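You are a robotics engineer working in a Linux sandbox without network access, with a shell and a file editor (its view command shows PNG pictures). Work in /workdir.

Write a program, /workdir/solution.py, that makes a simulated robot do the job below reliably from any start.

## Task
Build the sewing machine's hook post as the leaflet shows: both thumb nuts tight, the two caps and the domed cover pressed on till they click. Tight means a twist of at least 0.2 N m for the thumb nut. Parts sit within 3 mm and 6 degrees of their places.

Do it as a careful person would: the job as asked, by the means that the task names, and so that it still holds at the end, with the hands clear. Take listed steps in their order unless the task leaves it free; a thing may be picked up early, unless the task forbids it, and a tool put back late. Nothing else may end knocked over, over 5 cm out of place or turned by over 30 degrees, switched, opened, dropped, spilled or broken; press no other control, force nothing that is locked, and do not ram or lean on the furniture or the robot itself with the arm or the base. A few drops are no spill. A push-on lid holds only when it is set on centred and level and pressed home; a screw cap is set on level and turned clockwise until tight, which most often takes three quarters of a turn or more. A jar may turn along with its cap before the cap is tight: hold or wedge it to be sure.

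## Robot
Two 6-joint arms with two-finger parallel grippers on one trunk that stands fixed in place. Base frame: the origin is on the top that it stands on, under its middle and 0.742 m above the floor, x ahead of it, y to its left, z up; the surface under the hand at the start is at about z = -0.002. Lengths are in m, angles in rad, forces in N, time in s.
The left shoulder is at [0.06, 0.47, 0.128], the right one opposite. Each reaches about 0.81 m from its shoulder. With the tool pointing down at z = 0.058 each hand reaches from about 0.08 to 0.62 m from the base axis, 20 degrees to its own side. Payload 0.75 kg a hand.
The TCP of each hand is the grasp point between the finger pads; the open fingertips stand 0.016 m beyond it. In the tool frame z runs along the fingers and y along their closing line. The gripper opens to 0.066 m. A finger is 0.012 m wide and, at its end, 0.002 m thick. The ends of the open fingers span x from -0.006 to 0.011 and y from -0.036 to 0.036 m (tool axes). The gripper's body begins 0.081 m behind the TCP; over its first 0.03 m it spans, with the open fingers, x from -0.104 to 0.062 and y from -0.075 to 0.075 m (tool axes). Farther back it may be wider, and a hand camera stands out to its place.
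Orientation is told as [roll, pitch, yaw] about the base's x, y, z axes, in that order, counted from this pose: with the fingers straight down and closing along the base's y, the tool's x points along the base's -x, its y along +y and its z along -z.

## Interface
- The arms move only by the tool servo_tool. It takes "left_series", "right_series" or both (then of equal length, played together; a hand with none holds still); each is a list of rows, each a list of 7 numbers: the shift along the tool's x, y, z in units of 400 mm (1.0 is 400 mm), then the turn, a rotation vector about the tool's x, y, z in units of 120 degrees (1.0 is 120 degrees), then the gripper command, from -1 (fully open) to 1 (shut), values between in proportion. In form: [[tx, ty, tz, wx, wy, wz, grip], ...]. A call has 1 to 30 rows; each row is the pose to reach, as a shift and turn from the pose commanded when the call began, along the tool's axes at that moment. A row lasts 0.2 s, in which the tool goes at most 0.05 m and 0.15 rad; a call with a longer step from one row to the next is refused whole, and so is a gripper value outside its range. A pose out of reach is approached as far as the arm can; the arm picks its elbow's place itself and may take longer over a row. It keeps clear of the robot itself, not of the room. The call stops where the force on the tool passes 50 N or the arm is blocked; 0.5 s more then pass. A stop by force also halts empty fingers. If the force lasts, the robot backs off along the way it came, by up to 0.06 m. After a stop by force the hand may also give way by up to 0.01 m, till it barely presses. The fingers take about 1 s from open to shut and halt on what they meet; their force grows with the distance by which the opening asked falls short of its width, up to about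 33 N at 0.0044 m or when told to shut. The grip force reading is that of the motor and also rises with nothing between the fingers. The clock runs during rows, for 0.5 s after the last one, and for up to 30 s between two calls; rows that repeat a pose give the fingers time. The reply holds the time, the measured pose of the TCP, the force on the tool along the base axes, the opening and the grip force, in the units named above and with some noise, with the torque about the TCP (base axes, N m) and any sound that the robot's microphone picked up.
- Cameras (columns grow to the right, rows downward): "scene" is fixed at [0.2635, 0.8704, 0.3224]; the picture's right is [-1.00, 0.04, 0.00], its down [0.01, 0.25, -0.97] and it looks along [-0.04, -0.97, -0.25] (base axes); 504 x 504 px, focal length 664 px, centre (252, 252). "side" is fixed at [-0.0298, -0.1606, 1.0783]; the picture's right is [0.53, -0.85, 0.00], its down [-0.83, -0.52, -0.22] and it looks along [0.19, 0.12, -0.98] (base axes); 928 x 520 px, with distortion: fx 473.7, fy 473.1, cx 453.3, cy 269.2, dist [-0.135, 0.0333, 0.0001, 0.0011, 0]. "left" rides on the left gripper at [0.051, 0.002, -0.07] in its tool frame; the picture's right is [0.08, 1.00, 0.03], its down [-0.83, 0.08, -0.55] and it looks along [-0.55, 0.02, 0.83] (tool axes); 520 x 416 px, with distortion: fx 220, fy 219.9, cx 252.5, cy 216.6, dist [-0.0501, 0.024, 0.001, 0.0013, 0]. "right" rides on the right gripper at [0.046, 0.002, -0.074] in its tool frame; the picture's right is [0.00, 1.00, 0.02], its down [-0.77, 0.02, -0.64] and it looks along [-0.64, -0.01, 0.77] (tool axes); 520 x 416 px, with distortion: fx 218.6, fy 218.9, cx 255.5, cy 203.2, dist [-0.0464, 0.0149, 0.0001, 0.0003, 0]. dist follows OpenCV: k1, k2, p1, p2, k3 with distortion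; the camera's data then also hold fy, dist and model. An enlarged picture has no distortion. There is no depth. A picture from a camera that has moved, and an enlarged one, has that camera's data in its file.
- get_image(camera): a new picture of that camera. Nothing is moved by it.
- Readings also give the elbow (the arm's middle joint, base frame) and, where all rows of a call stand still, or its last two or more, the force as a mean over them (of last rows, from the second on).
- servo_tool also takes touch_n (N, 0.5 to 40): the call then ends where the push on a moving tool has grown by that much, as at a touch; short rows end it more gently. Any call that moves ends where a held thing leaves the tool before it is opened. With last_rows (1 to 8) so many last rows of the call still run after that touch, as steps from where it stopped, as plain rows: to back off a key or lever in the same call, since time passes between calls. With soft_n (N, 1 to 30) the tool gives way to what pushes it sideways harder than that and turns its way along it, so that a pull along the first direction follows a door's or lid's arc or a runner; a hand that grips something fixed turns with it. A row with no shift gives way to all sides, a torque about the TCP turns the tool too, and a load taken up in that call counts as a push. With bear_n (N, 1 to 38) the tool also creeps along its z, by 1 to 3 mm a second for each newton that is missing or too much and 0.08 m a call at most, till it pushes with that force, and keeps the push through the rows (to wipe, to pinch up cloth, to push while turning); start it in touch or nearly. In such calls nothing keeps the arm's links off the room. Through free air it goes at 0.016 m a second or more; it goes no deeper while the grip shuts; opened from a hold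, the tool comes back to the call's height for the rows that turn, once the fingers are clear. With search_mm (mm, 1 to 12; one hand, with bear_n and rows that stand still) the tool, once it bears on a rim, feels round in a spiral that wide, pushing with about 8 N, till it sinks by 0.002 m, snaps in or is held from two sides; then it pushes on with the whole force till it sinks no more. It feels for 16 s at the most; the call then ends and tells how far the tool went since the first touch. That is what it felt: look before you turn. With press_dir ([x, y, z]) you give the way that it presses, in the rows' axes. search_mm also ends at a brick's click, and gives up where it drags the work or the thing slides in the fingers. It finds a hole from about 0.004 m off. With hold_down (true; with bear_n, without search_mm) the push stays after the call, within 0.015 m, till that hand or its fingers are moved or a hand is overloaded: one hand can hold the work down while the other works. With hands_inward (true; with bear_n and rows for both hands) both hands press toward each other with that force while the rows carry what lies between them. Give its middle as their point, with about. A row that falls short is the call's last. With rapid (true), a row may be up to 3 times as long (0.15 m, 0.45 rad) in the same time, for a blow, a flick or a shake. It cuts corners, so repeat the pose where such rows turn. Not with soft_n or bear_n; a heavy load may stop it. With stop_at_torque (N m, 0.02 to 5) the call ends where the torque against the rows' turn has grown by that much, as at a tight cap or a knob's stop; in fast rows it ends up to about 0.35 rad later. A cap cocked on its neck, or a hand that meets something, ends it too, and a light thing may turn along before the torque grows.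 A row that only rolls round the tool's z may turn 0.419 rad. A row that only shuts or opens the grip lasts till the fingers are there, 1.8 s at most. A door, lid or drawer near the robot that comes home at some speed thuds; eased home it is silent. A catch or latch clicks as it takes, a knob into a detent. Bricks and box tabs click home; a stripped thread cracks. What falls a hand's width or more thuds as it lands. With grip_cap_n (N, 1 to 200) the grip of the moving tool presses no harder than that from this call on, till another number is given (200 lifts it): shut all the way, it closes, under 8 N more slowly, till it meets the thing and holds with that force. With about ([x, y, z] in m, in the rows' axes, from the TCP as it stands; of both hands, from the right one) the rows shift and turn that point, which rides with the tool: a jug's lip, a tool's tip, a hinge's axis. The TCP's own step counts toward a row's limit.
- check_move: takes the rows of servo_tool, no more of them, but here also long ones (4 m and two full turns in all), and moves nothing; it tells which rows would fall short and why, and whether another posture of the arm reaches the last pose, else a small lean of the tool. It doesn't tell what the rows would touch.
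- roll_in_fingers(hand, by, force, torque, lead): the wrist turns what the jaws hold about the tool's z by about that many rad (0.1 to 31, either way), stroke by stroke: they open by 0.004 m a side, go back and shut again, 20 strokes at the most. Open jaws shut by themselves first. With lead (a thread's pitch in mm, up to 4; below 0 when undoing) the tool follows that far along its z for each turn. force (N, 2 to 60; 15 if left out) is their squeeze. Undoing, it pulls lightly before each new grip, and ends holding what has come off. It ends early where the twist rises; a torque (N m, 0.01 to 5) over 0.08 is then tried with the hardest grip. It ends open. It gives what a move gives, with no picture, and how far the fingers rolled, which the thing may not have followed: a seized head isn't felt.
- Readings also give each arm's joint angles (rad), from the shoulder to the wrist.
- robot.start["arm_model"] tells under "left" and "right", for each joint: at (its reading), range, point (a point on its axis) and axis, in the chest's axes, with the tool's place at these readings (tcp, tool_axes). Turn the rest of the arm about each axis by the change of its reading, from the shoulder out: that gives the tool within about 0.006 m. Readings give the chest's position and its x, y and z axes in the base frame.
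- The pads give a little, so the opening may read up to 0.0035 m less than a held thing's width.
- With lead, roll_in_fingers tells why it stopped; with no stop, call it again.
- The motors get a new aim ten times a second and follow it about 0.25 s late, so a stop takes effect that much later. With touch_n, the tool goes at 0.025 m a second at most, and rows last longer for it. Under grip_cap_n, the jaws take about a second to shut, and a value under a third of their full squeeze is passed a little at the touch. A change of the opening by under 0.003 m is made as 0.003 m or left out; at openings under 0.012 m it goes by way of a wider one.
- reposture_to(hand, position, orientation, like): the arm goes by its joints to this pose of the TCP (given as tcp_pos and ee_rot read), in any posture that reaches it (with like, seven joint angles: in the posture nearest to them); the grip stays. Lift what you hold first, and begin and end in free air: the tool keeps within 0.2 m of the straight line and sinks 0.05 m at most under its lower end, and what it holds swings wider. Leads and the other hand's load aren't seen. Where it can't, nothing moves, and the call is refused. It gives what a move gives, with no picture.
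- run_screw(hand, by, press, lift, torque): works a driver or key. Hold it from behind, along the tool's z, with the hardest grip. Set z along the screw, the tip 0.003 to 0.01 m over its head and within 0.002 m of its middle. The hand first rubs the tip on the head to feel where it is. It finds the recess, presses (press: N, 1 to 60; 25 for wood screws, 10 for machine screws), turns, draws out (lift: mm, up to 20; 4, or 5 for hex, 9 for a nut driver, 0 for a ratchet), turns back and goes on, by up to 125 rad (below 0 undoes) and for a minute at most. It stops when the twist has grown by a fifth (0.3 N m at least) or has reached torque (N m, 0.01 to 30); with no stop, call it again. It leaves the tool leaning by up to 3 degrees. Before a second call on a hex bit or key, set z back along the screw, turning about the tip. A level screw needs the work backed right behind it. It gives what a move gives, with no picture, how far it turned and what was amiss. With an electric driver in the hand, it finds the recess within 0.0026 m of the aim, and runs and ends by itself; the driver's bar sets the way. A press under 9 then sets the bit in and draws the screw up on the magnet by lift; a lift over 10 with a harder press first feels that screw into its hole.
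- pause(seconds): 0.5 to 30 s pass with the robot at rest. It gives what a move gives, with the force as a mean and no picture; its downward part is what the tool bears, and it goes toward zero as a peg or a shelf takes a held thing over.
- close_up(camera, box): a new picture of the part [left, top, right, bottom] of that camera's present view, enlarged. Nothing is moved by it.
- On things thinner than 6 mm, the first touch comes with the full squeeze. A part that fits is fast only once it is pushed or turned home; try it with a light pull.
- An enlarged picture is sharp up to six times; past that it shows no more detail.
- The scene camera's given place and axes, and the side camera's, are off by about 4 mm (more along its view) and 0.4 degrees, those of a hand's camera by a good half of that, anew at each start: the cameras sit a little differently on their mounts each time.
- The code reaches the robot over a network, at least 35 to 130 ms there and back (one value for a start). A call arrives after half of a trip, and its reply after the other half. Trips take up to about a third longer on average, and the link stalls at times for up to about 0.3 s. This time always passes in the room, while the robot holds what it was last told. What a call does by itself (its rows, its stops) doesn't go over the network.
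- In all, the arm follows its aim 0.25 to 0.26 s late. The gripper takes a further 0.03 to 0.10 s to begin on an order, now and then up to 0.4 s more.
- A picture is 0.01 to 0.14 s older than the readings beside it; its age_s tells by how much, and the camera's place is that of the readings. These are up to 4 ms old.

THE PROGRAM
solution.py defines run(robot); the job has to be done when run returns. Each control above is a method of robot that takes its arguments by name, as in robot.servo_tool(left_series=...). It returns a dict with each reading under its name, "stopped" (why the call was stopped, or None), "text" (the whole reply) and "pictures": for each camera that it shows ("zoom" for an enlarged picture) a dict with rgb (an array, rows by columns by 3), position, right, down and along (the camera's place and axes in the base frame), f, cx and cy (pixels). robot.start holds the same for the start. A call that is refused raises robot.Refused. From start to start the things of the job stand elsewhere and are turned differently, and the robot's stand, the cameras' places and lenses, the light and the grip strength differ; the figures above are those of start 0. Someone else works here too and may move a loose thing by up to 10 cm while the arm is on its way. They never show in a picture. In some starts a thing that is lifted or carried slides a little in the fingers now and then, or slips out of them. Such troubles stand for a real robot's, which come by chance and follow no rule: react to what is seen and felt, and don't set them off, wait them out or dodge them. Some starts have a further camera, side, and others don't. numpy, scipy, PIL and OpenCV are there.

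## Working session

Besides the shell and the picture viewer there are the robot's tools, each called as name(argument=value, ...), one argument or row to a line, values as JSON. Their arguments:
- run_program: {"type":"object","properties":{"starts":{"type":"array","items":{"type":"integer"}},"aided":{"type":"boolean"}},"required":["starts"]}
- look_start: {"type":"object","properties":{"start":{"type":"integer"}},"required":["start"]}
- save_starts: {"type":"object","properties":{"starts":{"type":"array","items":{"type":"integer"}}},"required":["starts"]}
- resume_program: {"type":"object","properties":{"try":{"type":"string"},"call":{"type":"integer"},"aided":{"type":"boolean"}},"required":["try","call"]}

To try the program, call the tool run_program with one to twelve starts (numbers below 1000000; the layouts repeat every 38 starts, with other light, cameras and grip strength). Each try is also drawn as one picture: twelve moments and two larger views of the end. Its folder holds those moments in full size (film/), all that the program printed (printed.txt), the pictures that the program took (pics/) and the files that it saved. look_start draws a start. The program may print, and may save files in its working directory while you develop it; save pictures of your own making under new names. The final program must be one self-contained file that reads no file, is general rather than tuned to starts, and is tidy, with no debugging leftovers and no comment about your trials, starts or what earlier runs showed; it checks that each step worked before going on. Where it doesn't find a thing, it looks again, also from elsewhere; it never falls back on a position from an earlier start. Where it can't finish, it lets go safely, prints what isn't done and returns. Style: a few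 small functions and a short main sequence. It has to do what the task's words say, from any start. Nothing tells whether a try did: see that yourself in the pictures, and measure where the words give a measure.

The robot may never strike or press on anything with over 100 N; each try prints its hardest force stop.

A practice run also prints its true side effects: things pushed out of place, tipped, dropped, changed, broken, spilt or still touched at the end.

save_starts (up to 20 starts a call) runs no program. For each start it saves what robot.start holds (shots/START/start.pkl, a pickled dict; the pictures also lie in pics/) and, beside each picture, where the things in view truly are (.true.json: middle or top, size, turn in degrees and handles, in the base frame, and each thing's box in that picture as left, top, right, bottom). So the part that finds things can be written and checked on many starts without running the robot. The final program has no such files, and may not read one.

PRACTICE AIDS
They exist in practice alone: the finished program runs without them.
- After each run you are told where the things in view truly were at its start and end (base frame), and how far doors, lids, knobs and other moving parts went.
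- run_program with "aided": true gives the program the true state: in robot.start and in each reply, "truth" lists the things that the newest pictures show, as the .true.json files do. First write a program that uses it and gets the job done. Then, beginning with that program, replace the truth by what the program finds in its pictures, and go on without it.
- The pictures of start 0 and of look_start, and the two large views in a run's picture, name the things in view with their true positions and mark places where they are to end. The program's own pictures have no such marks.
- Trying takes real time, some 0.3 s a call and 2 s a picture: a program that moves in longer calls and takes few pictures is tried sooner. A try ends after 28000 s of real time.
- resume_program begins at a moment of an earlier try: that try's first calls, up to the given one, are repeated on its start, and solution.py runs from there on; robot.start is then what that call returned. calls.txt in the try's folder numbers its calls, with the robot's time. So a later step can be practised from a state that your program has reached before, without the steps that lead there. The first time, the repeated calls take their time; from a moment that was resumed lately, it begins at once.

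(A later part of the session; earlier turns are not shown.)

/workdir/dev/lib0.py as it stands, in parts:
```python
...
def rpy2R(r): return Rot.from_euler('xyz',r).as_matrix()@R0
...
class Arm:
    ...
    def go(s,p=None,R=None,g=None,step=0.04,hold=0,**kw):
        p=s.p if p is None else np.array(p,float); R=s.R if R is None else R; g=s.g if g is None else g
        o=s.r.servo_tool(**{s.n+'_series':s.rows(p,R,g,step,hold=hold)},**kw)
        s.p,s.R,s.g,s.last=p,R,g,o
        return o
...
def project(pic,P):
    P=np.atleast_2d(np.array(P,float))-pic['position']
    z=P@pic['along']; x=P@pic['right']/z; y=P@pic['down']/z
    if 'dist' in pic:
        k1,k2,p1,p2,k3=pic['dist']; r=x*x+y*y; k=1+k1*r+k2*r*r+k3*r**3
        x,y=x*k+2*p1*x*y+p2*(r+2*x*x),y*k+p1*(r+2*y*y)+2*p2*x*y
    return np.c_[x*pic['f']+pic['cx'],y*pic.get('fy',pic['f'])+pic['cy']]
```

View /workdir/tmp/m1.png

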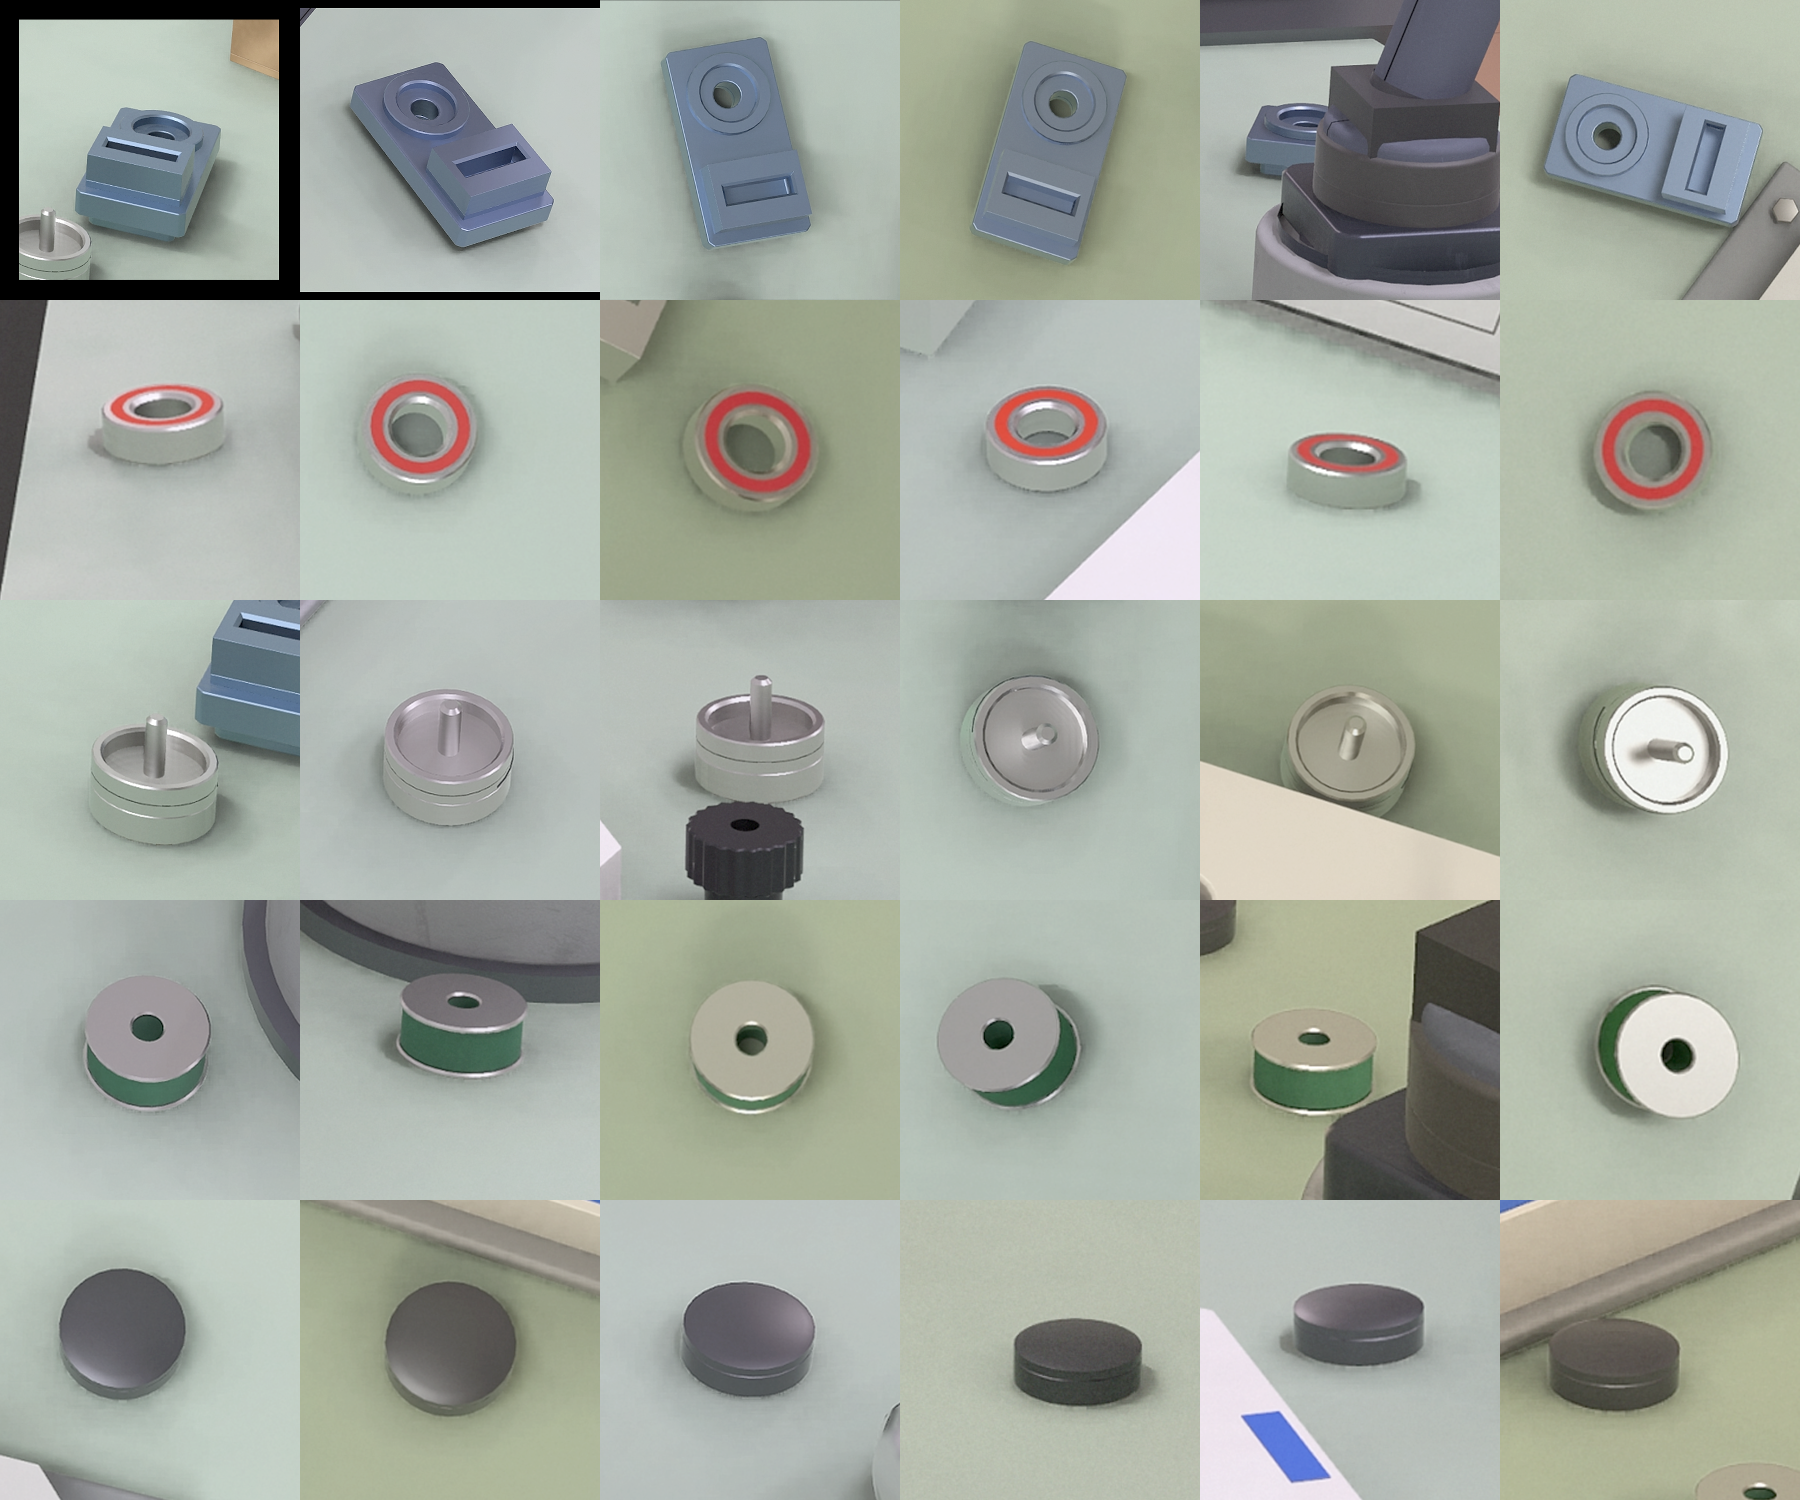

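View /workdir/tmp/m2.png

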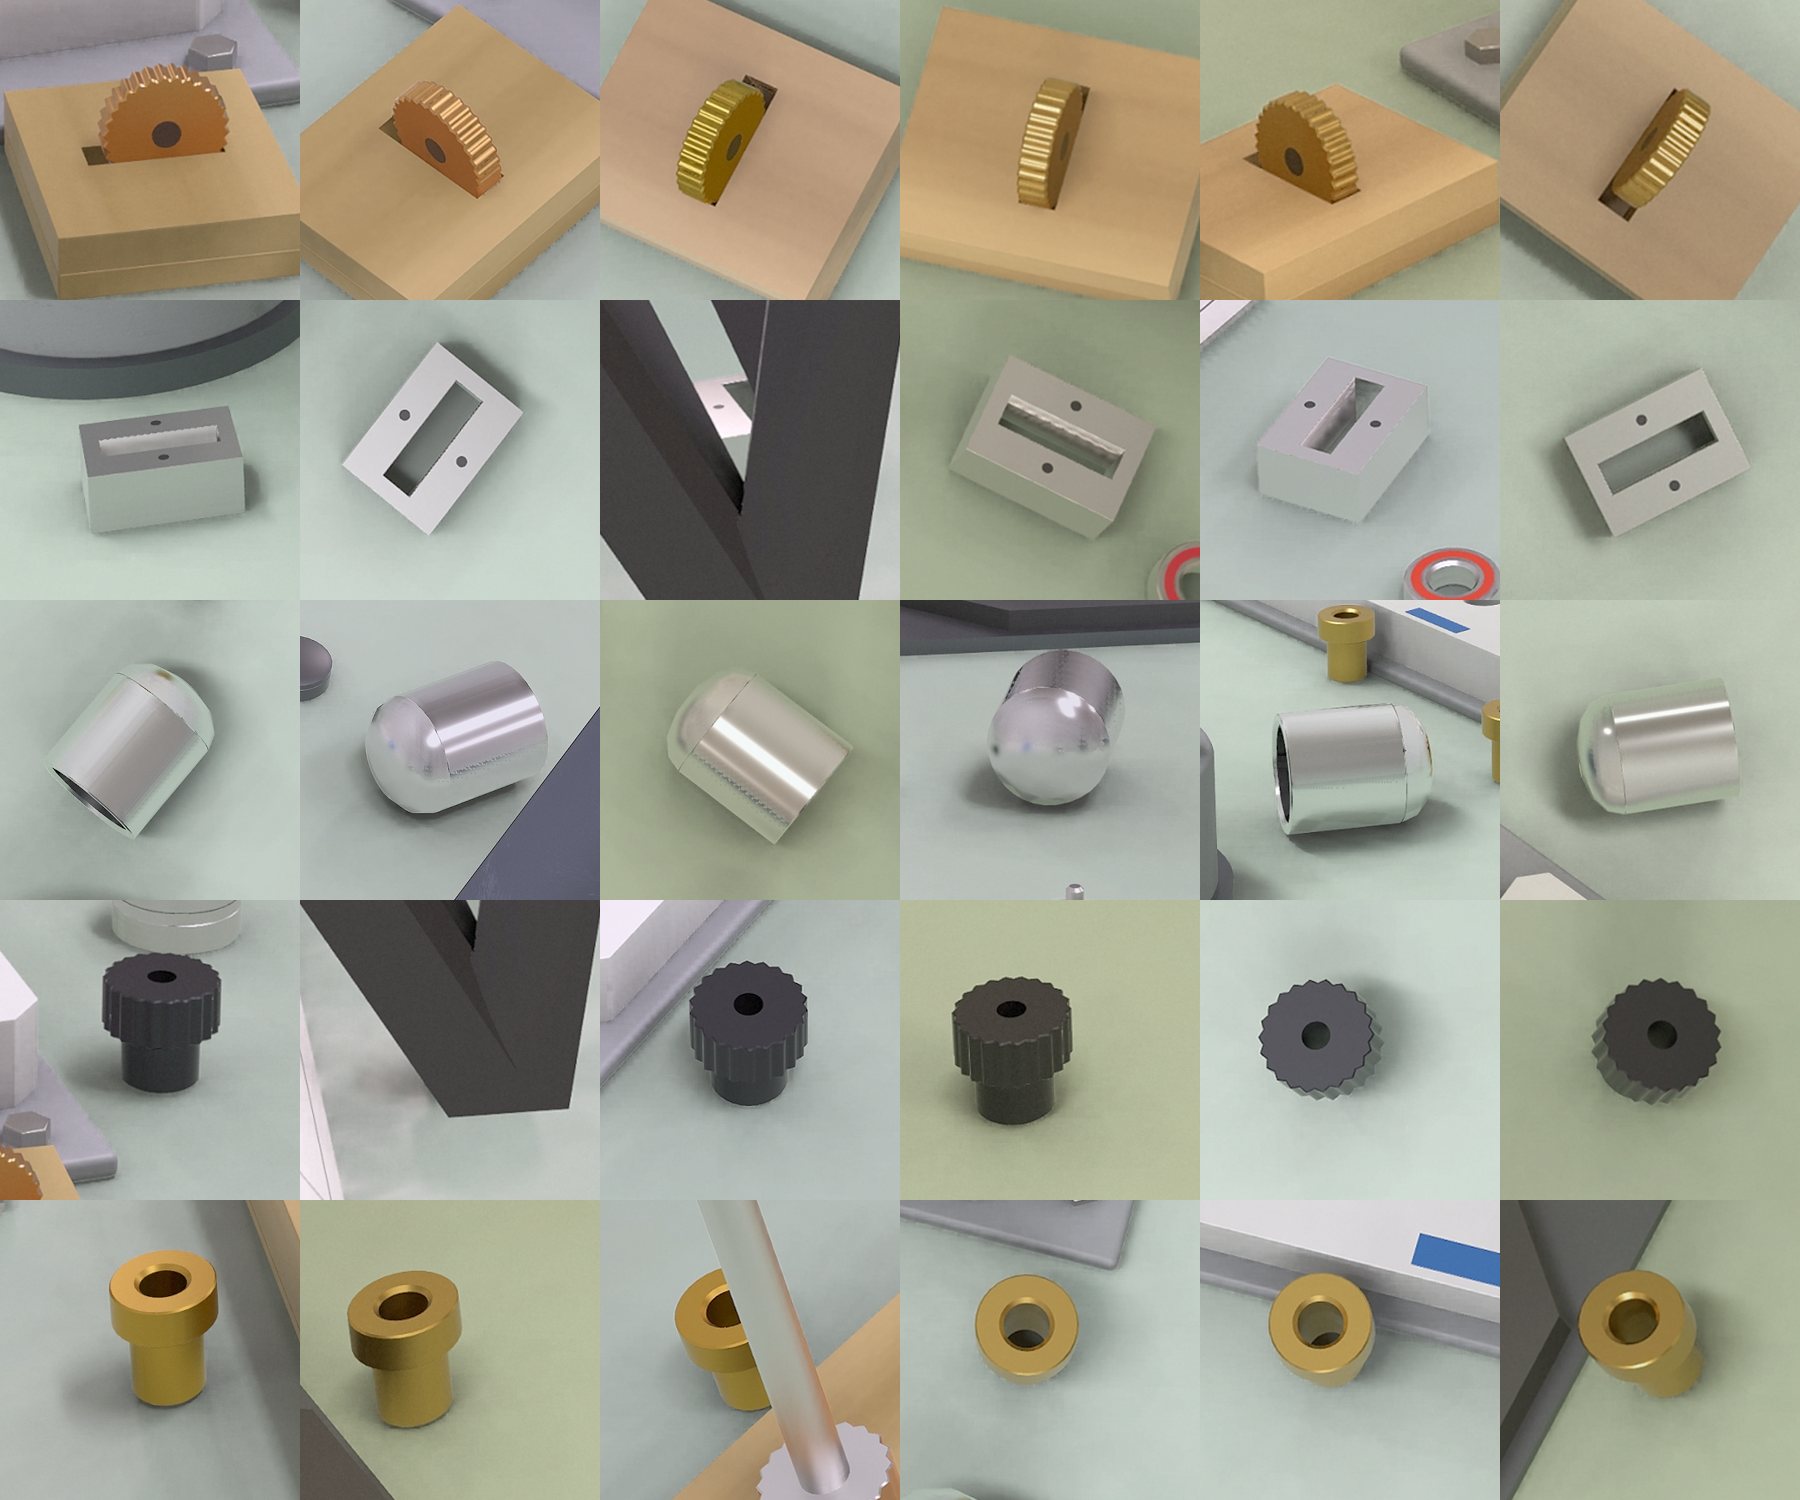

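```bash
cd /workdir; cat > dev/truth.py <<'E'
import json,pickle,numpy as np
def truth(s):
    seen={}
    for cam in ['side','scene','left','right']:
        for t in json.load(open(f'/workdir/shots/{s}/pics/000_{cam}.true.json'))['things']:
            seen[(t['name'],tuple(t['centre']))]=t
    return list(seen.values())
E
python3 - <<'E'
import sys; sys.path.insert(0,'/workdir/dev')
from truth import *
for s in range(0,38,2):
    T={t['name']:t for t in truth(s)}; st=pickle.load(open(f'/workdir/shots/{s}/start.pkl','rb'))
    m=st['arm_model']; 
    from lib0 import *
    o=[]
    for h in ['left','right']:
        R=rpy2R(st[h+'_ee_rot']); p=st['pictures'][h]
        o+=[np.round(R.T@(p['position']-st[h+'_tcp_pos']),3),np.round(R.T@p['along'],2),p['f']]
    print(s,round(T['post column']['size'][0]/.194,3),round(T['long hook shaft']['size'][2]/.155,3),round(T['head plate']['size'][0]/.08,3),T['post column']['foot_top_z'][0],m['left']['point'][1],*o)
E
cat >> dev/lib0.py <<'E'
J=[0,1,3,4,5,6]
class Kin:
    def __init__(s,start,h):
        m=start['arm_model'][h]; s.h=h
        s.q0=np.array(m['at'])[J]; s.pt=np.array(m['point'])[J]+start['chest position']; s.ax=np.array(m['axis'])[J]
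        s.ax/=np.linalg.norm(s.ax,axis=1)[:,None]
        s.T0=np.eye(4); s.T0[:3,:3]=Rot.from_matrix(np.array(m['tool_axes']).T).as_matrix(); s.T0[:3,3]=np.array(m['tcp'])+start['chest position']
    def fk(s,q):
        T=np.eye(4)
        for a,p,d in zip(s.ax,s.pt,q-s.q0):
            M=np.eye(4); M[:3,:3]=Rot.from_rotvec(a*d).as_matrix(); M[:3,3]=p-M[:3,:3]@p; T=T@M
        return T@s.T0
    def err(s,A,B): return np.r_[A[:3,3]-B[:3,3],Rot.from_matrix(A[:3,:3]@B[:3,:3].T).as_rotvec()]
    def jac(s,q):
        T=s.fk(q); return np.array([s.err(s.fk(q+1e-5*e),T)/1e-5 for e in np.eye(6)]).T
    def ik(s,T,q):
        for _ in range(30):
            d=np.linalg.lstsq(s.jac(q),s.err(T,s.fk(q)),rcond=1e-3)[0]; q=q+d/max(1,np.abs(d).max()/.3)
            if np.abs(d).max()<1e-7: break
        return q
    def read(s,o):
        T=np.eye(4); T[:3,:3]=rpy2R(o[s.h+'_ee_rot']); T[:3,3]=o[s.h+'_tcp_pos']; return T
    def q(s,o): return np.array(o[s.h+'_joint angles'])[J]
E
cat dev/lib0.py > solution.py; cat >> solution.py <<'E'
def run(robot):
    L=Arm(robot,'left'); K=Kin(robot.start,'left'); log=[]
    t0=time.time()
    def rec(tag,o):
        T=np.eye(4); T[:3,:3]=L.R; T[:3,3]=L.p
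        log.append((tag,T,{k:v for k,v in o.items() if k not in('pictures','truth')},time.time()-t0))
    rec('go',L.go([0.27,0.06,0.18],rpy2R([0,0,-1.0])))
    for k in range(6): rec('pause',robot.pause(seconds=1.0))
    T=np.eye(4); T[:3,:3]=L.R; T[:3,3]=L.p; q0=K.ik(T,K.q(L.last))
    for j in range(6):
        for a in list(range(1,7))+list(range(5,-7,-1))+list(range(-5,1)):
            q=q0.copy(); q[j]+=a*(0.003 if j<3 else 0.008); T=K.fk(q)
            rec(f'j{j}',L.go(T[:3,3],T[:3,:3]))
    p0=L.p.copy()
    for a in list(range(1,11))+list(range(9,-1,-1)): rec('z',L.go(p0-[0,0,a*0.002]))
    for k in range(4): rec('pause',robot.pause(seconds=5.0))
    pickle.dump((log,{k:v for k,v in robot.start.items() if k!='pictures'}),open('log.pkl','wb'))
E
```

```text
0 1.067 1.065 1.062 -0.002 [0.06, 0.47, 0.0] [ 0.05   0.002 -0.071] [-0.55  0.02  0.83] 220.0 [ 0.047  0.003 -0.074] [-0.64 -0.01  0.77] 218.6
2 0.974 0.974 0.975 -0.003 [0.06, 0.47, 0.0] [ 0.048 -0.008 -0.071] [-0.5   0.05  0.87] 252.0 [ 0.047  0.002 -0.071] [-0.54 -0.01  0.84] 229.5
4 1.072 1.065 1.075 -0.006 [0.06, 0.47, 0.0] [ 0.05  -0.001 -0.075] [-0.64  0.06  0.77] 267.4 [ 0.049  0.004 -0.071] [-0.5  -0.04  0.86] 240.0
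6 0.985 0.981 0.988 -0.008 [0.06, 0.47, 0.0] [ 0.043 -0.001 -0.071] [-0.53 -0.    0.85] 258.1 [ 0.05   0.003 -0.07 ] [-0.53  0.03  0.85] 239.3
8 1.067 1.065 1.062 -0.002 [0.06, 0.47, 0.0] [ 0.047 -0.004 -0.07 ] [-0.6   0.06  0.8 ] 240.5 [ 0.054 -0.002 -0.07 ] [-0.51 -0.06  0.86] 217.8
10 1.005 1.0 1.0 -0.004 [0.06, 0.47, 0.0] [ 0.052 -0.008 -0.076] [-0.5   0.09  0.86] 232.4 [ 0.052  0.009 -0.073] [-0.53  0.01  0.85] 248.1
12 1.067 1.065 1.062 -0.008 [0.06, 0.47, 0.0] [ 0.051 -0.007 -0.075] [-0.54  0.01  0.84] 239.2 [ 0.053  0.008 -0.075] [-0.51  0.01  0.86] 220.8
14 0.979 0.974 0.975 -0.003 [0.06, 0.47, 0.0] [ 0.052  0.004 -0.074] [-0.54  0.05  0.84] 233.7 [ 0.053 -0.002 -0.071] [-0.57 -0.    0.82] 256.1
16 1.005 1.0 1.0 -0.005 [0.06, 0.47, 0.0] [ 0.05  -0.002 -0.072] [-0.61  0.1   0.78] 247.5 [ 0.048  0.002 -0.071] [-0.56 -0.01  0.83] 237.1
18 1.0 1.0 1.0 -0.007 [0.06, 0.47, 0.0] [ 0.051  0.003 -0.074] [-0.63  0.01  0.78] 224.6 [ 0.057 -0.001 -0.073] [-0.56 -0.08  0.82] 231.8
20 0.943 0.935 0.938 -0.006 [0.06, 0.47, 0.0] [ 0.046 -0.004 -0.071] [-0.59  0.09  0.8 ] 209.7 [ 0.045  0.007 -0.072] [-0.53 -0.08  0.84] 244.7
22 1.062 1.058 1.062 -0.002 [0.06, 0.47, 0.0] [ 0.051 -0.007 -0.072] [-0.51  0.08  0.85] 248.1 [ 0.046  0.008 -0.069] [-0.53  0.02  0.85] 225.5
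24 0.943 0.942 0.95 -0.007 [0.06, 0.47, 0.0] [ 0.048 -0.008 -0.071] [-0.57  0.1   0.82] 251.0 [ 0.048  0.008 -0.072] [-0.5   0.03  0.86] 238.1
26 0.979 0.981 0.975 -0.002 [0.06, 0.47, 0.0] [ 0.051  0.003 -0.072] [-0.55  0.08  0.83] 252.8 [ 0.052 -0.001 -0.069] [-0.59 -0.07  0.81] 202.8
28 0.943 0.942 0.938 0.0 [0.06, 0.47, 0.0] [ 0.05   0.003 -0.072] [-0.63 -0.02  0.78] 200.8 [ 0.054 -0.002 -0.071] [-0.58 -0.04  0.81] 248.1
30 1.067 1.065 1.062 -0.004 [0.06, 0.47, 0.0] [ 0.051 -0.003 -0.075] [-0.51 -0.04  0.86] 225.5 [ 0.052 -0.001 -0.074] [-0.53 -0.05  0.85] 234.3
32 0.974 0.968 0.975 -0.007 [0.06, 0.47, 0.0] [ 0.052 -0.004 -0.076] [-0.53  0.05  0.85] 248.4 [ 0.053  0.004 -0.071] [-0.64 -0.03  0.77] 214.7
34 0.954 0.948 0.95 -0.006 [0.06, 0.47, 0.0] [ 0.049 -0.008 -0.076] [-0.61 -0.02  0.79] 233.2 [ 0.053  0.006 -0.071] [-0.53 -0.08  0.84] 256.4
36 0.933 0.929 0.938 -0.01 [0.06, 0.47, 0.0] [ 0.05  -0.005 -0.074] [-0.54  0.08  0.84] 230.1 [ 0.053  0.004 -0.071] [-0.59  0.02  0.81] 228.9
```

run_program(
  starts=[6],
)

```text
start 6: the program ran to its end; ended at 159 s after 175 calls; force stops 0; side effects: none; picture: runs/005_start6/film.png
truly, at the start (base frame, m): flanged bush middle [0.198, 0.105, 0.005], turned -167.0 degrees; short feed shaft middle [0.417, -0.274, 0.065], turned -140.0 degrees; flanged bush middle [0.179, -0.016, 0.005], turned -178.0 degrees; long hook shaft middle [0.339, -0.269, 0.074], turned 166.0 degrees; post column middle [0.366, 0.26, 0.049], turned -98.0 degrees; head plate middle [0.174, -0.283, 0.007], turned 22.0 degrees; ball bearing middle [0.361, -0.128, -0.005], turned 24.0 degrees; rotary hook middle [0.096, -0.291, 0.005], turned -53.0 degrees; green bobbin middle [0.245, 0.52, -0.003], turned -177.0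 degrees; feed wheel middle [0.183, 0.267, 0.01], turned 78.0 degrees; thumb nut middle [0.27, 0.428, 0.004], turned 33.0 degrees; thumb nut middle [0.064, 0.213, 0.004], turned 55.0 degrees; bobbin cap middle [0.323, -0.011, -0.004], turned 150.0 degrees; needle plate cap middle [-0.047, -0.095, -0.001], turned -116.0 degrees; domed cover middle [0.113, -0.008, 0.013], turned -26.0 degrees; leaflet middle [0.529, 0.088, 0.13], turned -92.0 degrees
truly, at the end (base frame, m): flanged bush middle [0.198, 0.105, 0.005], turned -167.0 degrees; short feed shaft middle [0.417, -0.274, 0.065], turned -140.0 degrees; flanged bush middle [0.179, -0.016, 0.005], turned -178.0 degrees; long hook shaft middle [0.339, -0.269, 0.074], turned 166.0 degrees; post column middle [0.366, 0.26, 0.049], turned -98.0 degrees; head plate middle [0.174, -0.283, 0.007], turned 22.0 degrees; ball bearing middle [0.361, -0.128, -0.005], turned 24.0 degrees; rotary hook middle [0.096, -0.291, 0.005], turned -53.0 degrees; green bobbin middle [0.245, 0.52, -0.003], turned -177.0 degrees; feed wheel middle [0.183, 0.267, 0.01], turned 78.0 degrees; thumb nut middle [0.27, 0.428, 0.004], turned 33.0 degrees; thumb nut middle [0.064, 0.213, 0.004], turned 55.0 degrees; bobbin cap middle [0.323, -0.011, -0.004], turned 150.0 degrees; needle plate cap middle [-0.047, -0.095, -0.001], turned -116.0 degrees; domed cover middle [0.113, -0.008, 0.013], turned -26.0 degrees; leaflet middle [0.529, 0.088, 0.13], turned -92.0 degrees
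```

```bash
cd /workdir; python3 - <<'E'
import sys; sys.path.insert(0,'/workdir/dev')
from lib0 import *
np.set_printoptions(precision=1,suppress=True,linewidth=200)
log,st=pickle.load(open('runs/005_start6/log.pkl','rb')); K=Kin(st,'left')
print(log[-1][3])
q00=K.ik(log[0][1],K.q(log[0][2])); print(q00*1000)
import collections
D=collections.defaultdict(list)
for tag,T,o,t in log:
    qc=K.ik(T,K.q(o)); qm=K.ik(K.read(o),K.q(o))
    if tag[0]=='j': j=int(tag[1]); D[j].append(((qc-q00)[j]*1e3,(qm-q00)[j]*1e3))
    else: print(tag,o['time_s'],'qerr',(qm-qc)*1e3,'xerr',K.err(K.read(o),T)[:3]*1e3,'model',(K.q(o)-qm)*1e3,o['left_force'])
for j in D: print(j); print(np.array(D[j]).T)
E
python3 -c "import matplotlib" 
```

```text
73.01974439620972
[1097.4  357.6 1241.6    0.  1543.2   96.5]
go 2.2 qerr [ 3.  -5.8  6.2 -4.8  2.1  8.1] xerr [-1.3  1.6  0.8] model [ 0.6  1.2 -1.8 -0.3  0.7  0.4] [-4.7, 8.3, -2.2]
pause 3.7 qerr [ 2.7 -3.4  2.9 -4.8  3.   7.8] xerr [-0.9  1.1  0.7] model [ 0.9 -0.2 -0.5 -0.3 -0.2  0.7] [-4.1, 7.4, -3.1]
pause 5.3 qerr [ 2.7 -3.4  2.9 -4.8  3.   7.8] xerr [-0.9  1.1  0.7] model [ 0.9 -0.2 -0.5 -0.3 -0.2  0.7] [-4.2, 8.8, -3.5]
pause 6.8 qerr [ 2.7 -3.4  2.9 -4.8  3.   7.8] xerr [-0.9  1.1  0.7] model [ 0.9 -0.2 -0.5 -0.3 -0.2  0.7] [-4.7, 8.5, -2.9]
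pause 8.4 qerr [ 2.7 -3.4  2.9 -4.8  3.   7.8] xerr [-0.9  1.1  0.7] model [ 0.9 -0.2 -0.5 -0.3 -0.2  0.7] [-3.9, 7.9, -2.7]
pause 9.9 qerr [ 2.7 -3.4  2.9 -4.8  3.   7.8] xerr [-0.9  1.1  0.7] model [ 0.9 -0.2 -0.5 -0.3 -0.2  0.7] [-4.1, 8.9, -2.0]
pause 11.5 qerr [ 2.7 -3.4  2.9 -4.8  3.   7.8] xerr [-0.9  1.1  0.7] model [ 0.9 -0.2 -0.5 -0.3 -0.2  0.7] [-4.2, 8.7, -2.4]
z 122.4 qerr [  2.5   4.5 -10.5  -8.5  11.9   2.7] xerr [0.5 0.2 1.1] model [ 0.1 -1.3 -0.4 -0.6 -0.6 -0.2] [-3.5, 5.5, -1.7]
z 123.2 qerr [  3.1   5.3 -18.5  -8.8  16.1   3.4] xerr [ 0.7 -0.7  3.1] model [-0.5 -2.5  1.4 -0.3 -1.2 -0.8] [-0.3, 0.3, 1.6]
z 123.9 qerr [  3.1   4.2 -17.4  -9.   14.1   1.4] xerr [ 0.8 -0.8  3.3] model [-0.5 -1.7  0.2 -0.1  0.3  1.1] [1.3, -3.1, 4.1]
z 124.7 qerr [  2.9   2.2 -15.7  -9.4  10.4   1.3] xerr [ 1.1 -1.   3.7] model [-0.3 -0.1 -2.6  0.3  1.4  1.2] [0.8, -2.1, 3.4]
z 125.4 qerr [  3.2   2.8 -12.6  -9.   10.7   1.7] xerr [ 0.6 -0.5  2.5] model [-0.6 -1.1  0.2 -0.1 -1.4 -0.2] [0.8, -1.8, 3.6]
z 126.2 qerr [  3.4   1.5 -12.3  -9.2   9.7   1.9] xerr [ 0.6 -0.6  3. ] model [-0.8 -0.2 -1.1  0.1  1.  -0.4] [0.7, -3.7, 4.0]
z 127.0 qerr [ 2.5  0.4 -7.7 -9.   8.1  1.1] xerr [0.6 0.2 2.1] model [ 0.1  0.3 -2.5 -0.   2.   0.4] [1.2, -3.2, 3.3]
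z 127.7 qerr [  2.8  -0.8 -10.5  -9.2  10.2   3.5] xerr [ 0.6 -0.   3.5] model [-0.2  0.9 -1.5  0.1  1.3 -0.9] [1.7, -2.8, 3.9]
z 128.5 qerr [  3.4  -0.7 -11.2  -9.4   8.9   4.1] xerr [ 0.6 -0.5  3.7] model [-0.8  0.3 -1.6  0.4  2.  -1.6] [1.4, -2.2, 4.0]
z 129.3 qerr [  2.7  -0.5 -11.6  -9.2  11.    3.5] xerr [ 0.7 -0.1  3.7] model [-0.1 -0.6  0.1  0.2 -0.8 -1. ] [1.9, -2.0, 2.8]
z 130.0 qerr [ 2.7  0.2 -5.6 -9.2  4.3  3.5] xerr [ 0.7 -0.1  1.6] model [-0.1 -0.6 -0.2  0.2 -0.5 -1. ] [-0.7, 4.4, -1.2]
z 130.8 qerr [ 2.9 -0.7  3.2 -8.7  1.4  3.5] xerr [-0.1  1.1 -0.6] model [-0.2  0.9 -3.2 -0.3  3.1 -1. ] [-4.7, 7.8, -3.3]
z 131.6 qerr [ 2.4  1.8  4.7 -8.1  3.4  3. ] xerr [-0.3  1.7 -2.2] model [ 0.2 -1.1  1.1 -0.9 -0.3 -0.5] [-3.9, 6.9, -2.9]
z 132.3 qerr [ 2.5  2.8  1.8 -8.1  5.3  3. ] xerr [-0.2  1.4 -1.8] model [ 0.1 -1.5  0.9 -1.  -1.6 -0.5] [-3.0, 6.8, -2.8]
z 133.1 qerr [ 2.5  2.7  3.2 -8.3  1.9  3. ] xerr [ 0.   1.1 -2.2] model [ 0.1 -1.  -1.6 -0.8  0.4 -0.5] [-3.7, 7.7, -2.7]
z 133.8 qerr [ 2.1  3.3  4.1 -8.1  2.5  2.5] xerr [ 0.   1.4 -2.7] model [ 0.5 -1.1  0.6 -1.  -1.7 -0. ] [-3.0, 6.8, -4.6]
z 134.6 qerr [ 2.7  4.3  5.2 -8.9  2.5  3.1] xerr [-0.2  1.5 -3.5] model [-0.1 -1.7 -0.5 -0.2 -1.1 -0.6] [-1.9, 6.5, -3.9]
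z 135.4 qerr [ 2.7  3.5 11.4 -5.8 -2.2  2.9] xerr [-0.9  1.6 -5. ] model [-0.  -0.6 -1.5  0.7  1.1 -0.4] [-0.6, 2.5, -2.7]
z 136.1 qerr [ 3.3  4.2 10.2 -4.9 -2.9  3.4] xerr [-1.1  1.  -5. ] model [-0.6 -1.1 -0.1 -0.2 -1.7 -0.9] [-2.5, 4.5, -4.7]
z 136.9 qerr [ 1.9  4.3  9.2 -5.1 -3.9  2.1] xerr [-0.3  0.9 -4.7] model [ 0.7 -0.9 -0.7  0.1 -0.3  0.5] [-2.3, 5.9, -4.0]
pause 142.4 qerr [ 1.9  4.3  9.2 -5.1 -3.9  2.1] xerr [-0.3  0.9 -4.7] model [ 0.7 -0.9 -0.7  0.1 -0.3  0.5] [-2.9, 3.3, -3.0]
pause 148.0 qerr [ 1.9  4.3  9.2 -5.1 -3.9  2.1] xerr [-0.3  0.9 -4.7] model [ 0.7 -0.9 -0.7  0.1 -0.3  0.5] [-2.8, 4.3, -2.9]
pause 153.6 qerr [ 1.9  4.3  9.2 -5.1 -3.9  2.1] xerr [-0.3  0.9 -4.7] model [ 0.7 -0.9 -0.7  0.1 -0.3  0.5] [-1.6, 3.4, -3.6]
pause 159.1 qerr [ 1.9  4.3  9.2 -5.1 -3.9  2.1] xerr [-0.3  0.9 -4.7] model [ 0.7 -0.9 -0.7  0.1 -0.3  0.5] [-1.7, 2.9, -3.6]
0
[[  3.    6.    9.   12.   15.   18.   15.   12.    9.    6.    3.    0.   -3.   -6.   -9.  -12.  -15.  -18.  -15.  -12.   -9.   -6.   -3.    0. ]
 [  2.6   4.2   6.4   9.2  12.1  14.8  15.   15.   11.7   9.5   7.    4.2   0.4  -1.8  -6.6  -9.  -12.2 -15.  -15.  -15.  -10.6  -7.4  -4.3  -1.5]]
1
[[  3.    6.    9.   12.   15.   18.   15.   12.    9.    6.    3.   -0.   -3.   -6.   -9.  -12.  -15.  -18.  -15.  -12.   -9.   -6.   -3.   -0. ]
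 [ -0.5  -0.2   2.9   3.3  10.7  14.   14.3  13.4  13.4  12.4  12.4  13.1  12.8  12.6  11.3   5.2   3.5   3.9   3.9   3.8   4.4   4.4   4.7   4.2]]
2
[[  3.    6.    9.   12.   15.   18.   15.   12.    9.    6.    3.   -0.   -3.   -6.   -9.  -12.  -15.  -18.  -15.  -12.   -9.   -6.   -3.    0. ]
 [ -1.   -0.1   3.    8.9  16.7  16.7  16.7  16.2  15.    9.8   3.5   3.8  -0.9  -0.9  -2.1  -2.1  -8.7 -17.8 -19.  -14.8 -14.5  -9.   -9.   -6.2]]
3
[[  8.   16.   24.   32.   40.   48.   40.   32.   24.   16.    8.    0.   -8.  -16.  -24.  -32.  -40.  -48.  -40.  -32.  -24.  -16.   -8.   -0. ]
 [ -2.    5.2  14.1  23.2  33.4  40.5  40.5  31.4  25.4  16.3   5.3  -3.8  -9.1 -17.2 -25.2 -32.4 -41.5 -48.5 -48.5 -41.4 -32.3 -25.4 -17.2 -10.2]]
4
[[  8.   16.   24.   32.   40.   48.   40.   32.   24.   16.    8.    0.   -8.  -16.  -24.  -32.  -40.  -48.  -40.  -32.  -24.  -16.   -8.    0. ]
 [  5.3  17.2  27.6  30.1  34.5  44.7  43.1  43.1  30.1  21.   15.1   3.2  -1.3  -9.2 -25.  -24.8 -39.4 -40.8 -40.8 -33.1 -32.8 -17.5  -9.1  -7.3]]
5
[[  8.   16.   24.   32.   40.   48.   40.   32.   24.   16.    8.    0.   -8.  -16.  -24.  -32.  -40.  -48.  -40.  -32.  -24.  -16.   -8.   -0. ]
 [  5.2  12.   18.6  33.3  37.8  42.7  42.7  34.6  27.5  20.5  11.5   5.5  -1.6 -10.6 -15.8 -22.7 -36.  -44.  -42.1 -35.4 -29.  -22.2  -4.3   2.5]]Traceback (most recent call last):
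  File "<string>", line 1, in <module>
    import matplotlib
ModuleNotFoundError: No module named 'matplotlib'
```

```bash
cd /workdir; python3 - <<'E'
import sys; sys.path.insert(0,'/workdir/dev')
from lib0 import *
np.set_printoptions(precision=1,suppress=True,linewidth=200)
log,st=pickle.load(open('runs/005_start6/log.pkl','rb')); K=Kin(st,'left')
q00=K.ik(log[0][1],K.q(log[0][2]))
for tag,T,o,t in log:
    if tag in('j1','j2'):
        qc=K.ik(T,K.q(o)); qm=K.q(o)
        tau=K.jac(qm).T@np.r_[o['left_force'],o['left_ft_torque']]
        print(tag,'%.0f'%((qc-q00)[int(tag[1])]*1e3),np.round((qm-q00)*1e3).astype(int),np.round(tau[:3],1),np.round((np.array(o['left_tcp_pos'])-[.27,.06,.18])*1e3,1))
print(log[-1][2]['text'][:600])
E
```

```text
j1 3 [-1  0 -3 -5  2  3] [-0.5 -0.6  0.2] [1.3 0.5 0.5]
j1 6 [-1  0 -1 -5 -4  2] [ 0.4 -1.3 -1.1] [ 1.5 -0.2  0.3]
j1 9 [ 1  3 -1 -7 -4  3] [ 0.4 -0.   0.9] [ 1.8 -0.2 -1.4]
j1 12 [ 1  3 -1 -7 -4  3] [-0.1 -1.3 -0.7] [ 1.8 -0.3 -1.7]
j1 15 [ 1 10 -1 -2  0  3] [0.2 0.2 1.4] [ 0.7 -0.6 -4.2]
j1 18 [ 1 12 -1 -3  0  3] [-0.4  0.2  1.3] [ 1.1 -0.6 -5.7]
j1 15 [ 1 12 -1 -3  2  3] [-0.1  0.1  1.9] [ 0.9 -0.3 -5.7]
j1 12 [ 1 12 -1 -3  3  3] [-0.   0.2  0.8] [ 0.8 -0.1 -5.7]
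j1 9 [ 1 12 -1 -3  3  3] [0.1 0.4 0.8] [ 0.8 -0.1 -5.7]
j1 6 [ 1 12 -1 -3  3  3] [-0.4  0.2 -0.1] [ 0.8  0.2 -5.8]
j1 3 [ 1 12 -1 -3  3  3] [-0.2  1.   1.1] [ 0.8  0.2 -5.8]
j1 -0 [ 1 12 -3 -3  9  3] [-0.1  1.   1.6] [ 0.5  0.7 -5.4]
j1 -3 [ 1 12 -3 -3  5  3] [ 0.   0.6 -1. ] [ 0.7  0.  -5.2]
j1 -6 [ 1 12 -3 -3  5  3] [-0.1  0.2 -1.2] [ 0.4 -0.1 -5.2]
j1 -9 [ 1 10 -3 -3  3  3] [ 0.2  0.  -2.6] [ 0.7 -0.1 -4.3]
j1 -12 [ 1  7 -1 -3 -2  3] [-0.   0.1 -2.1] [ 0.4 -0.5 -2.8]
j1 -15 [ 1  5 -1 -3 -2  3] [-0.   1.  -1.5] [ 0.5 -0.2 -2. ]
j1 -18 [ 1  3 -1 -3  3  3] [-0.6  1.1 -0.7] [ 0.1  0.6 -2.1]
j1 -15 [ 1  3 -1 -3  5  3] [-0.1  1.1 -0.8] [ 0.1  0.6 -2.1]
j1 -12 [ 1  3 -1 -3  2  3] [-0.2 -0.5 -2.8] [ 0.3  0.3 -2.1]
j1 -9 [ 1  3 -1 -3  0  3] [-0.1 -0.4 -2.7] [ 0.5  0.  -1.9]
j1 -6 [ 1  3 -1 -3  0  3] [-0.1  0.3 -1.1] [ 0.5  0.  -1.9]
j1 -3 [ 1  3 -1 -3  0  3] [-0.1 -0.  -1.4] [ 0.5 -0.1 -1.9]
j1 -0 [ 1  3 -1 -3  3  3] [-0.2  1.3  2.2] [ 0.1  0.5 -1.8]
j2 3 [ 1  3 -1 -3  3  3] [0.2 0.4 0.3] [ 0.1  0.5 -1.6]
j2 6 [ 1  3 -1 -3  3  3] [ 0.3 -0.8 -1.1] [ 0.2  0.3 -1.6]
j2 9 [ 1  3  1 -3  2  3] [-0.4 -1.1 -2.1] [-0.1  0.6 -2.6]
j2 12 [ 1  3  9 -3 -2  3] [ 0.1 -0.1 -1.1] [-0.2  1.2 -4.9]
j2 15 [ 1  3 15 -3 -4  3] [ 0.1 -0.6 -1.6] [-0.8  2.3 -6.6]
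j2 18 [ 1  3 15 -3 -4  3] [-0.  -0.7 -1.7] [-0.8  2.3 -6.6]
j2 15 [ 1  3 15 -3 -4  3] [-0.2 -0.2 -1.3] [-0.8  2.3 -6.6]
j2 12 [ 1  3 15 -3 -2  3] [-0.2  1.   1.3] [-0.9  2.6 -6.6]
j2 9 [ 1  3 15 -3  2  3] [0.2 0.8 1.4] [-0.9  2.9 -6.4]
j2 6 [ 1  3  9 -3  2  3] [0.2 1.2 2.6] [-0.6  2.1 -5.2]
j2 3 [ 1  3  2 -3  7  3] [-0.   0.9  2. ] [-0.5  1.5 -2.8]
j2 -0 [ 1  3  2 -5  7  3] [-0.   0.1  1. ] [-0.4  1.6 -2.8]
j2 -3 [ 1  3 -3 -5  7  3] [0.  0.7 1.7] [ 0.2  0.9 -1.5]
j2 -6 [ 1  3 -3 -5  7  3] [-0.3  1.2  2.3] [ 0.2  0.9 -1.5]
j2 -9 [ 1  3 -3 -3  2  3] [0.  0.2 0.3] [ 0.6 -0.3 -1.6]
j2 -12 [ 1  3 -3 -3  2  3] [-0.1  1.2  1.7] [ 0.6 -0.3 -1.6]
j2 -15 [  1   3 -10  -3   2   3] [0.1 1.6 2.6] [ 1.2 -1.5  0.6]
j2 -18 [  1   3 -19  -3   7   3] [-0.3  1.   1.9] [ 1.7 -2.   3.3]
j2 -15 [  1   3 -19  -5   3   3] [-0.2 -0.8 -1.3] [ 2.  -2.3  3.3]
j2 -12 [  1   3 -15  -5   0   3] [-0.7 -0.8 -2.3] [ 2.  -2.5  2.4]
j2 -9 [  1   3 -15  -5   0   3] [-0.  -0.6 -1.1] [ 2.  -2.5  2.3]
j2 -6 [ 1  3 -8 -5 -2  3] [-0.3 -0.2 -1.5] [ 1.5 -1.9  0.2]
j2 -3 [ 1  3 -8 -5 -2  3] [-0.1 -0.1 -1.1] [ 1.5 -1.9  0.2]
j2 0 [ 1  3 -8 -2  3  3] [-0.1  0.3  0.9] [ 0.3 -1.   0. ]
time_s: 159.1
left_tcp_pos: [0.2697, 0.0609, 0.1753]
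left_ee_rot: [0.006, 0.009, -1.0]
left_force: [-1.7, 2.9, -3.6]
left_mean force: [-2.13, 3.76, -3.4]
left_ft_torque: [-0.15, -0.16, 0.03]
left_width: 0.0661
left_grip_force: 0.0
left_joint angles: [1.1, 0.361, 0.0, 1.25, -0.005, 1.539, 0.099]
left_elbow: [0.134, 0.3258, 0.3871]
right_tcp_pos: [0.3273, -0.1306, 0.2502]
right_ee_rot: [-0.014, 0.01, 0.003]
right_force: [-3.5, -4.3, -3.9]
right_mean force: [-3.34, -4.41, -3.71]
right_ft_torque: [0.16, -0.12, 0.03]
right_width: 0.0661
right_grip_force: 0.0
right_joint angles: [0.904, 0.278, 0.0, 
```

```bash
cd /workdir; cat dev/lib0.py > solution.py; cat >> solution.py <<'E'
def run(robot):
    np.set_printoptions(precision=1,suppress=True,linewidth=200)
    L=Arm(robot,'left'); R=Arm(robot,'right'); out=[]
    def zoom(cam,box,tag,arm=None):
        z=robot.close_up(camera=cam,box=[int(b) for b in box])['pictures']['zoom']
        out.append((cam,tag,z,{k:v for k,v in (arm or L).last.items() if k not in('pictures','truth')}))
    def at(cam,P,k,tag):
        pic=robot.start['pictures'][cam]; H,W=pic['rgb'].shape[:2]; u,v=project(pic,P)[0]
        try: zoom(cam,[u-W/2/k,v-H/2/k,u+W/2/k,v+H/2/k],tag)
        except robot.Refused as e: print('refused',e)
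    R.go([0.30,-0.45,0.28],rpy2R([0,0,0])); L.go([0.30,0.45,0.28],rpy2R([0,0,0]))
    for cam in ['scene','side']:
        at(cam,[0.27,0.1,0.02],3,'base')
        for y in [0.0,0.1,0.2]: at(cam,[0.27,y,0.02],6,'base')
        at(cam,[0.366, 0.26, 0.049],3,'column'); at(cam,[0.378, -0.272, 0.06],2.5,'shafts'); at(cam,[0.183, 0.267, 0.01],6,'wheel')
    for yaw in [0,-1.0]:
        L.go([0.27,0.1,0.12],rpy2R([0,0,yaw]),hold=3)
        at('scene',[0.27,0.1,0.22],2,'grip'); at('scene',[0.27,0.1,0.15],5,'grip')
    for g in [-1,-0.5,0,0.5,1,-1]:
        L.go(g=g,hold=3); print(g,L.last['left_width'],L.last['left_grip_force']); zoom('left',[0,0,520,416],'fingers')
        at('scene',[0.27,0.1,0.15],5,'grip')
    rng=np.random.default_rng(0)
    for A,sg in [(L,1),(R,-1)]:
        for k in range(14):
            yaw=-sg*1.0+rng.uniform(-1.5,1.5); Rm=Rot.from_rotvec(np.array([-sg*0.9,-0.4,0])*(rng.uniform(-.1,.4)+(0.3 if sg<0 else 0))+np.r_[rng.normal(0,.12,2),0]).as_matrix()@rpy2R([0,0,yaw])
            p=np.array([0.26,0.07,0.03])-Rm@[0.03,0,rng.uniform(0.10,0.17)]
            A.go(p,Rm,hold=4); 
            if 'out of reach' in A.last['text']: print('oor',A.n,k); A.p=np.array(A.last[A.n+'_tcp_pos']); A.R=rpy2R(A.last[A.n+'_ee_rot'])
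            zoom(A.n,[0,0,520,416],'cal',A); zoom(A.n,[110,0,410,240],'cal',A)
        A.go([0.28,sg*0.15,0.25],rpy2R([0,0,-sg*.8]));A.go([0.30,sg*0.45,0.28],rpy2R([0,0,0]))
    pickle.dump((out,{k:v for k,v in robot.start.items()}),open('z.pkl','wb'))
    L.go([0.27,0.1,0.25],rpy2R([0,0,-1])); K=Kin(robot.start,'left')
    for mode in ['plain','hold','dither','dither2']:
        for k in range(4):
            goal=np.array([0.25,0.05,0.16])+rng.uniform(-.02,.02,3); L.go(goal); E=[]
            for i in range(7):
                e=goal-L.last['left_tcp_pos']; E.append(np.linalg.norm(e)*1e3)
                if mode=='plain': L.go(L.p+e*0.8)
                elif mode=='hold': L.go(L.p+e*0.8,hold=5)
                else:
                    d=L.R.T@(e*(0.8 if i else 0)); n=14; amp=0.005 if mode=='dither' else 0.009
                    rows=[[*((d+amp*(1-j/n)*np.array([np.cos(j*1.57)*.6,np.sin(j*1.57)*.5,np.sin(j*1.57)]))/0.4),0,0,0,-1] for j in range(n+1)]
                    L.last=robot.servo_tool(left_series=[[float(x) for x in r] for r in rows]); L.p=L.p+L.R@d
            print(mode,np.array(E),e*1e3)
E
```

```text
(no output)
```

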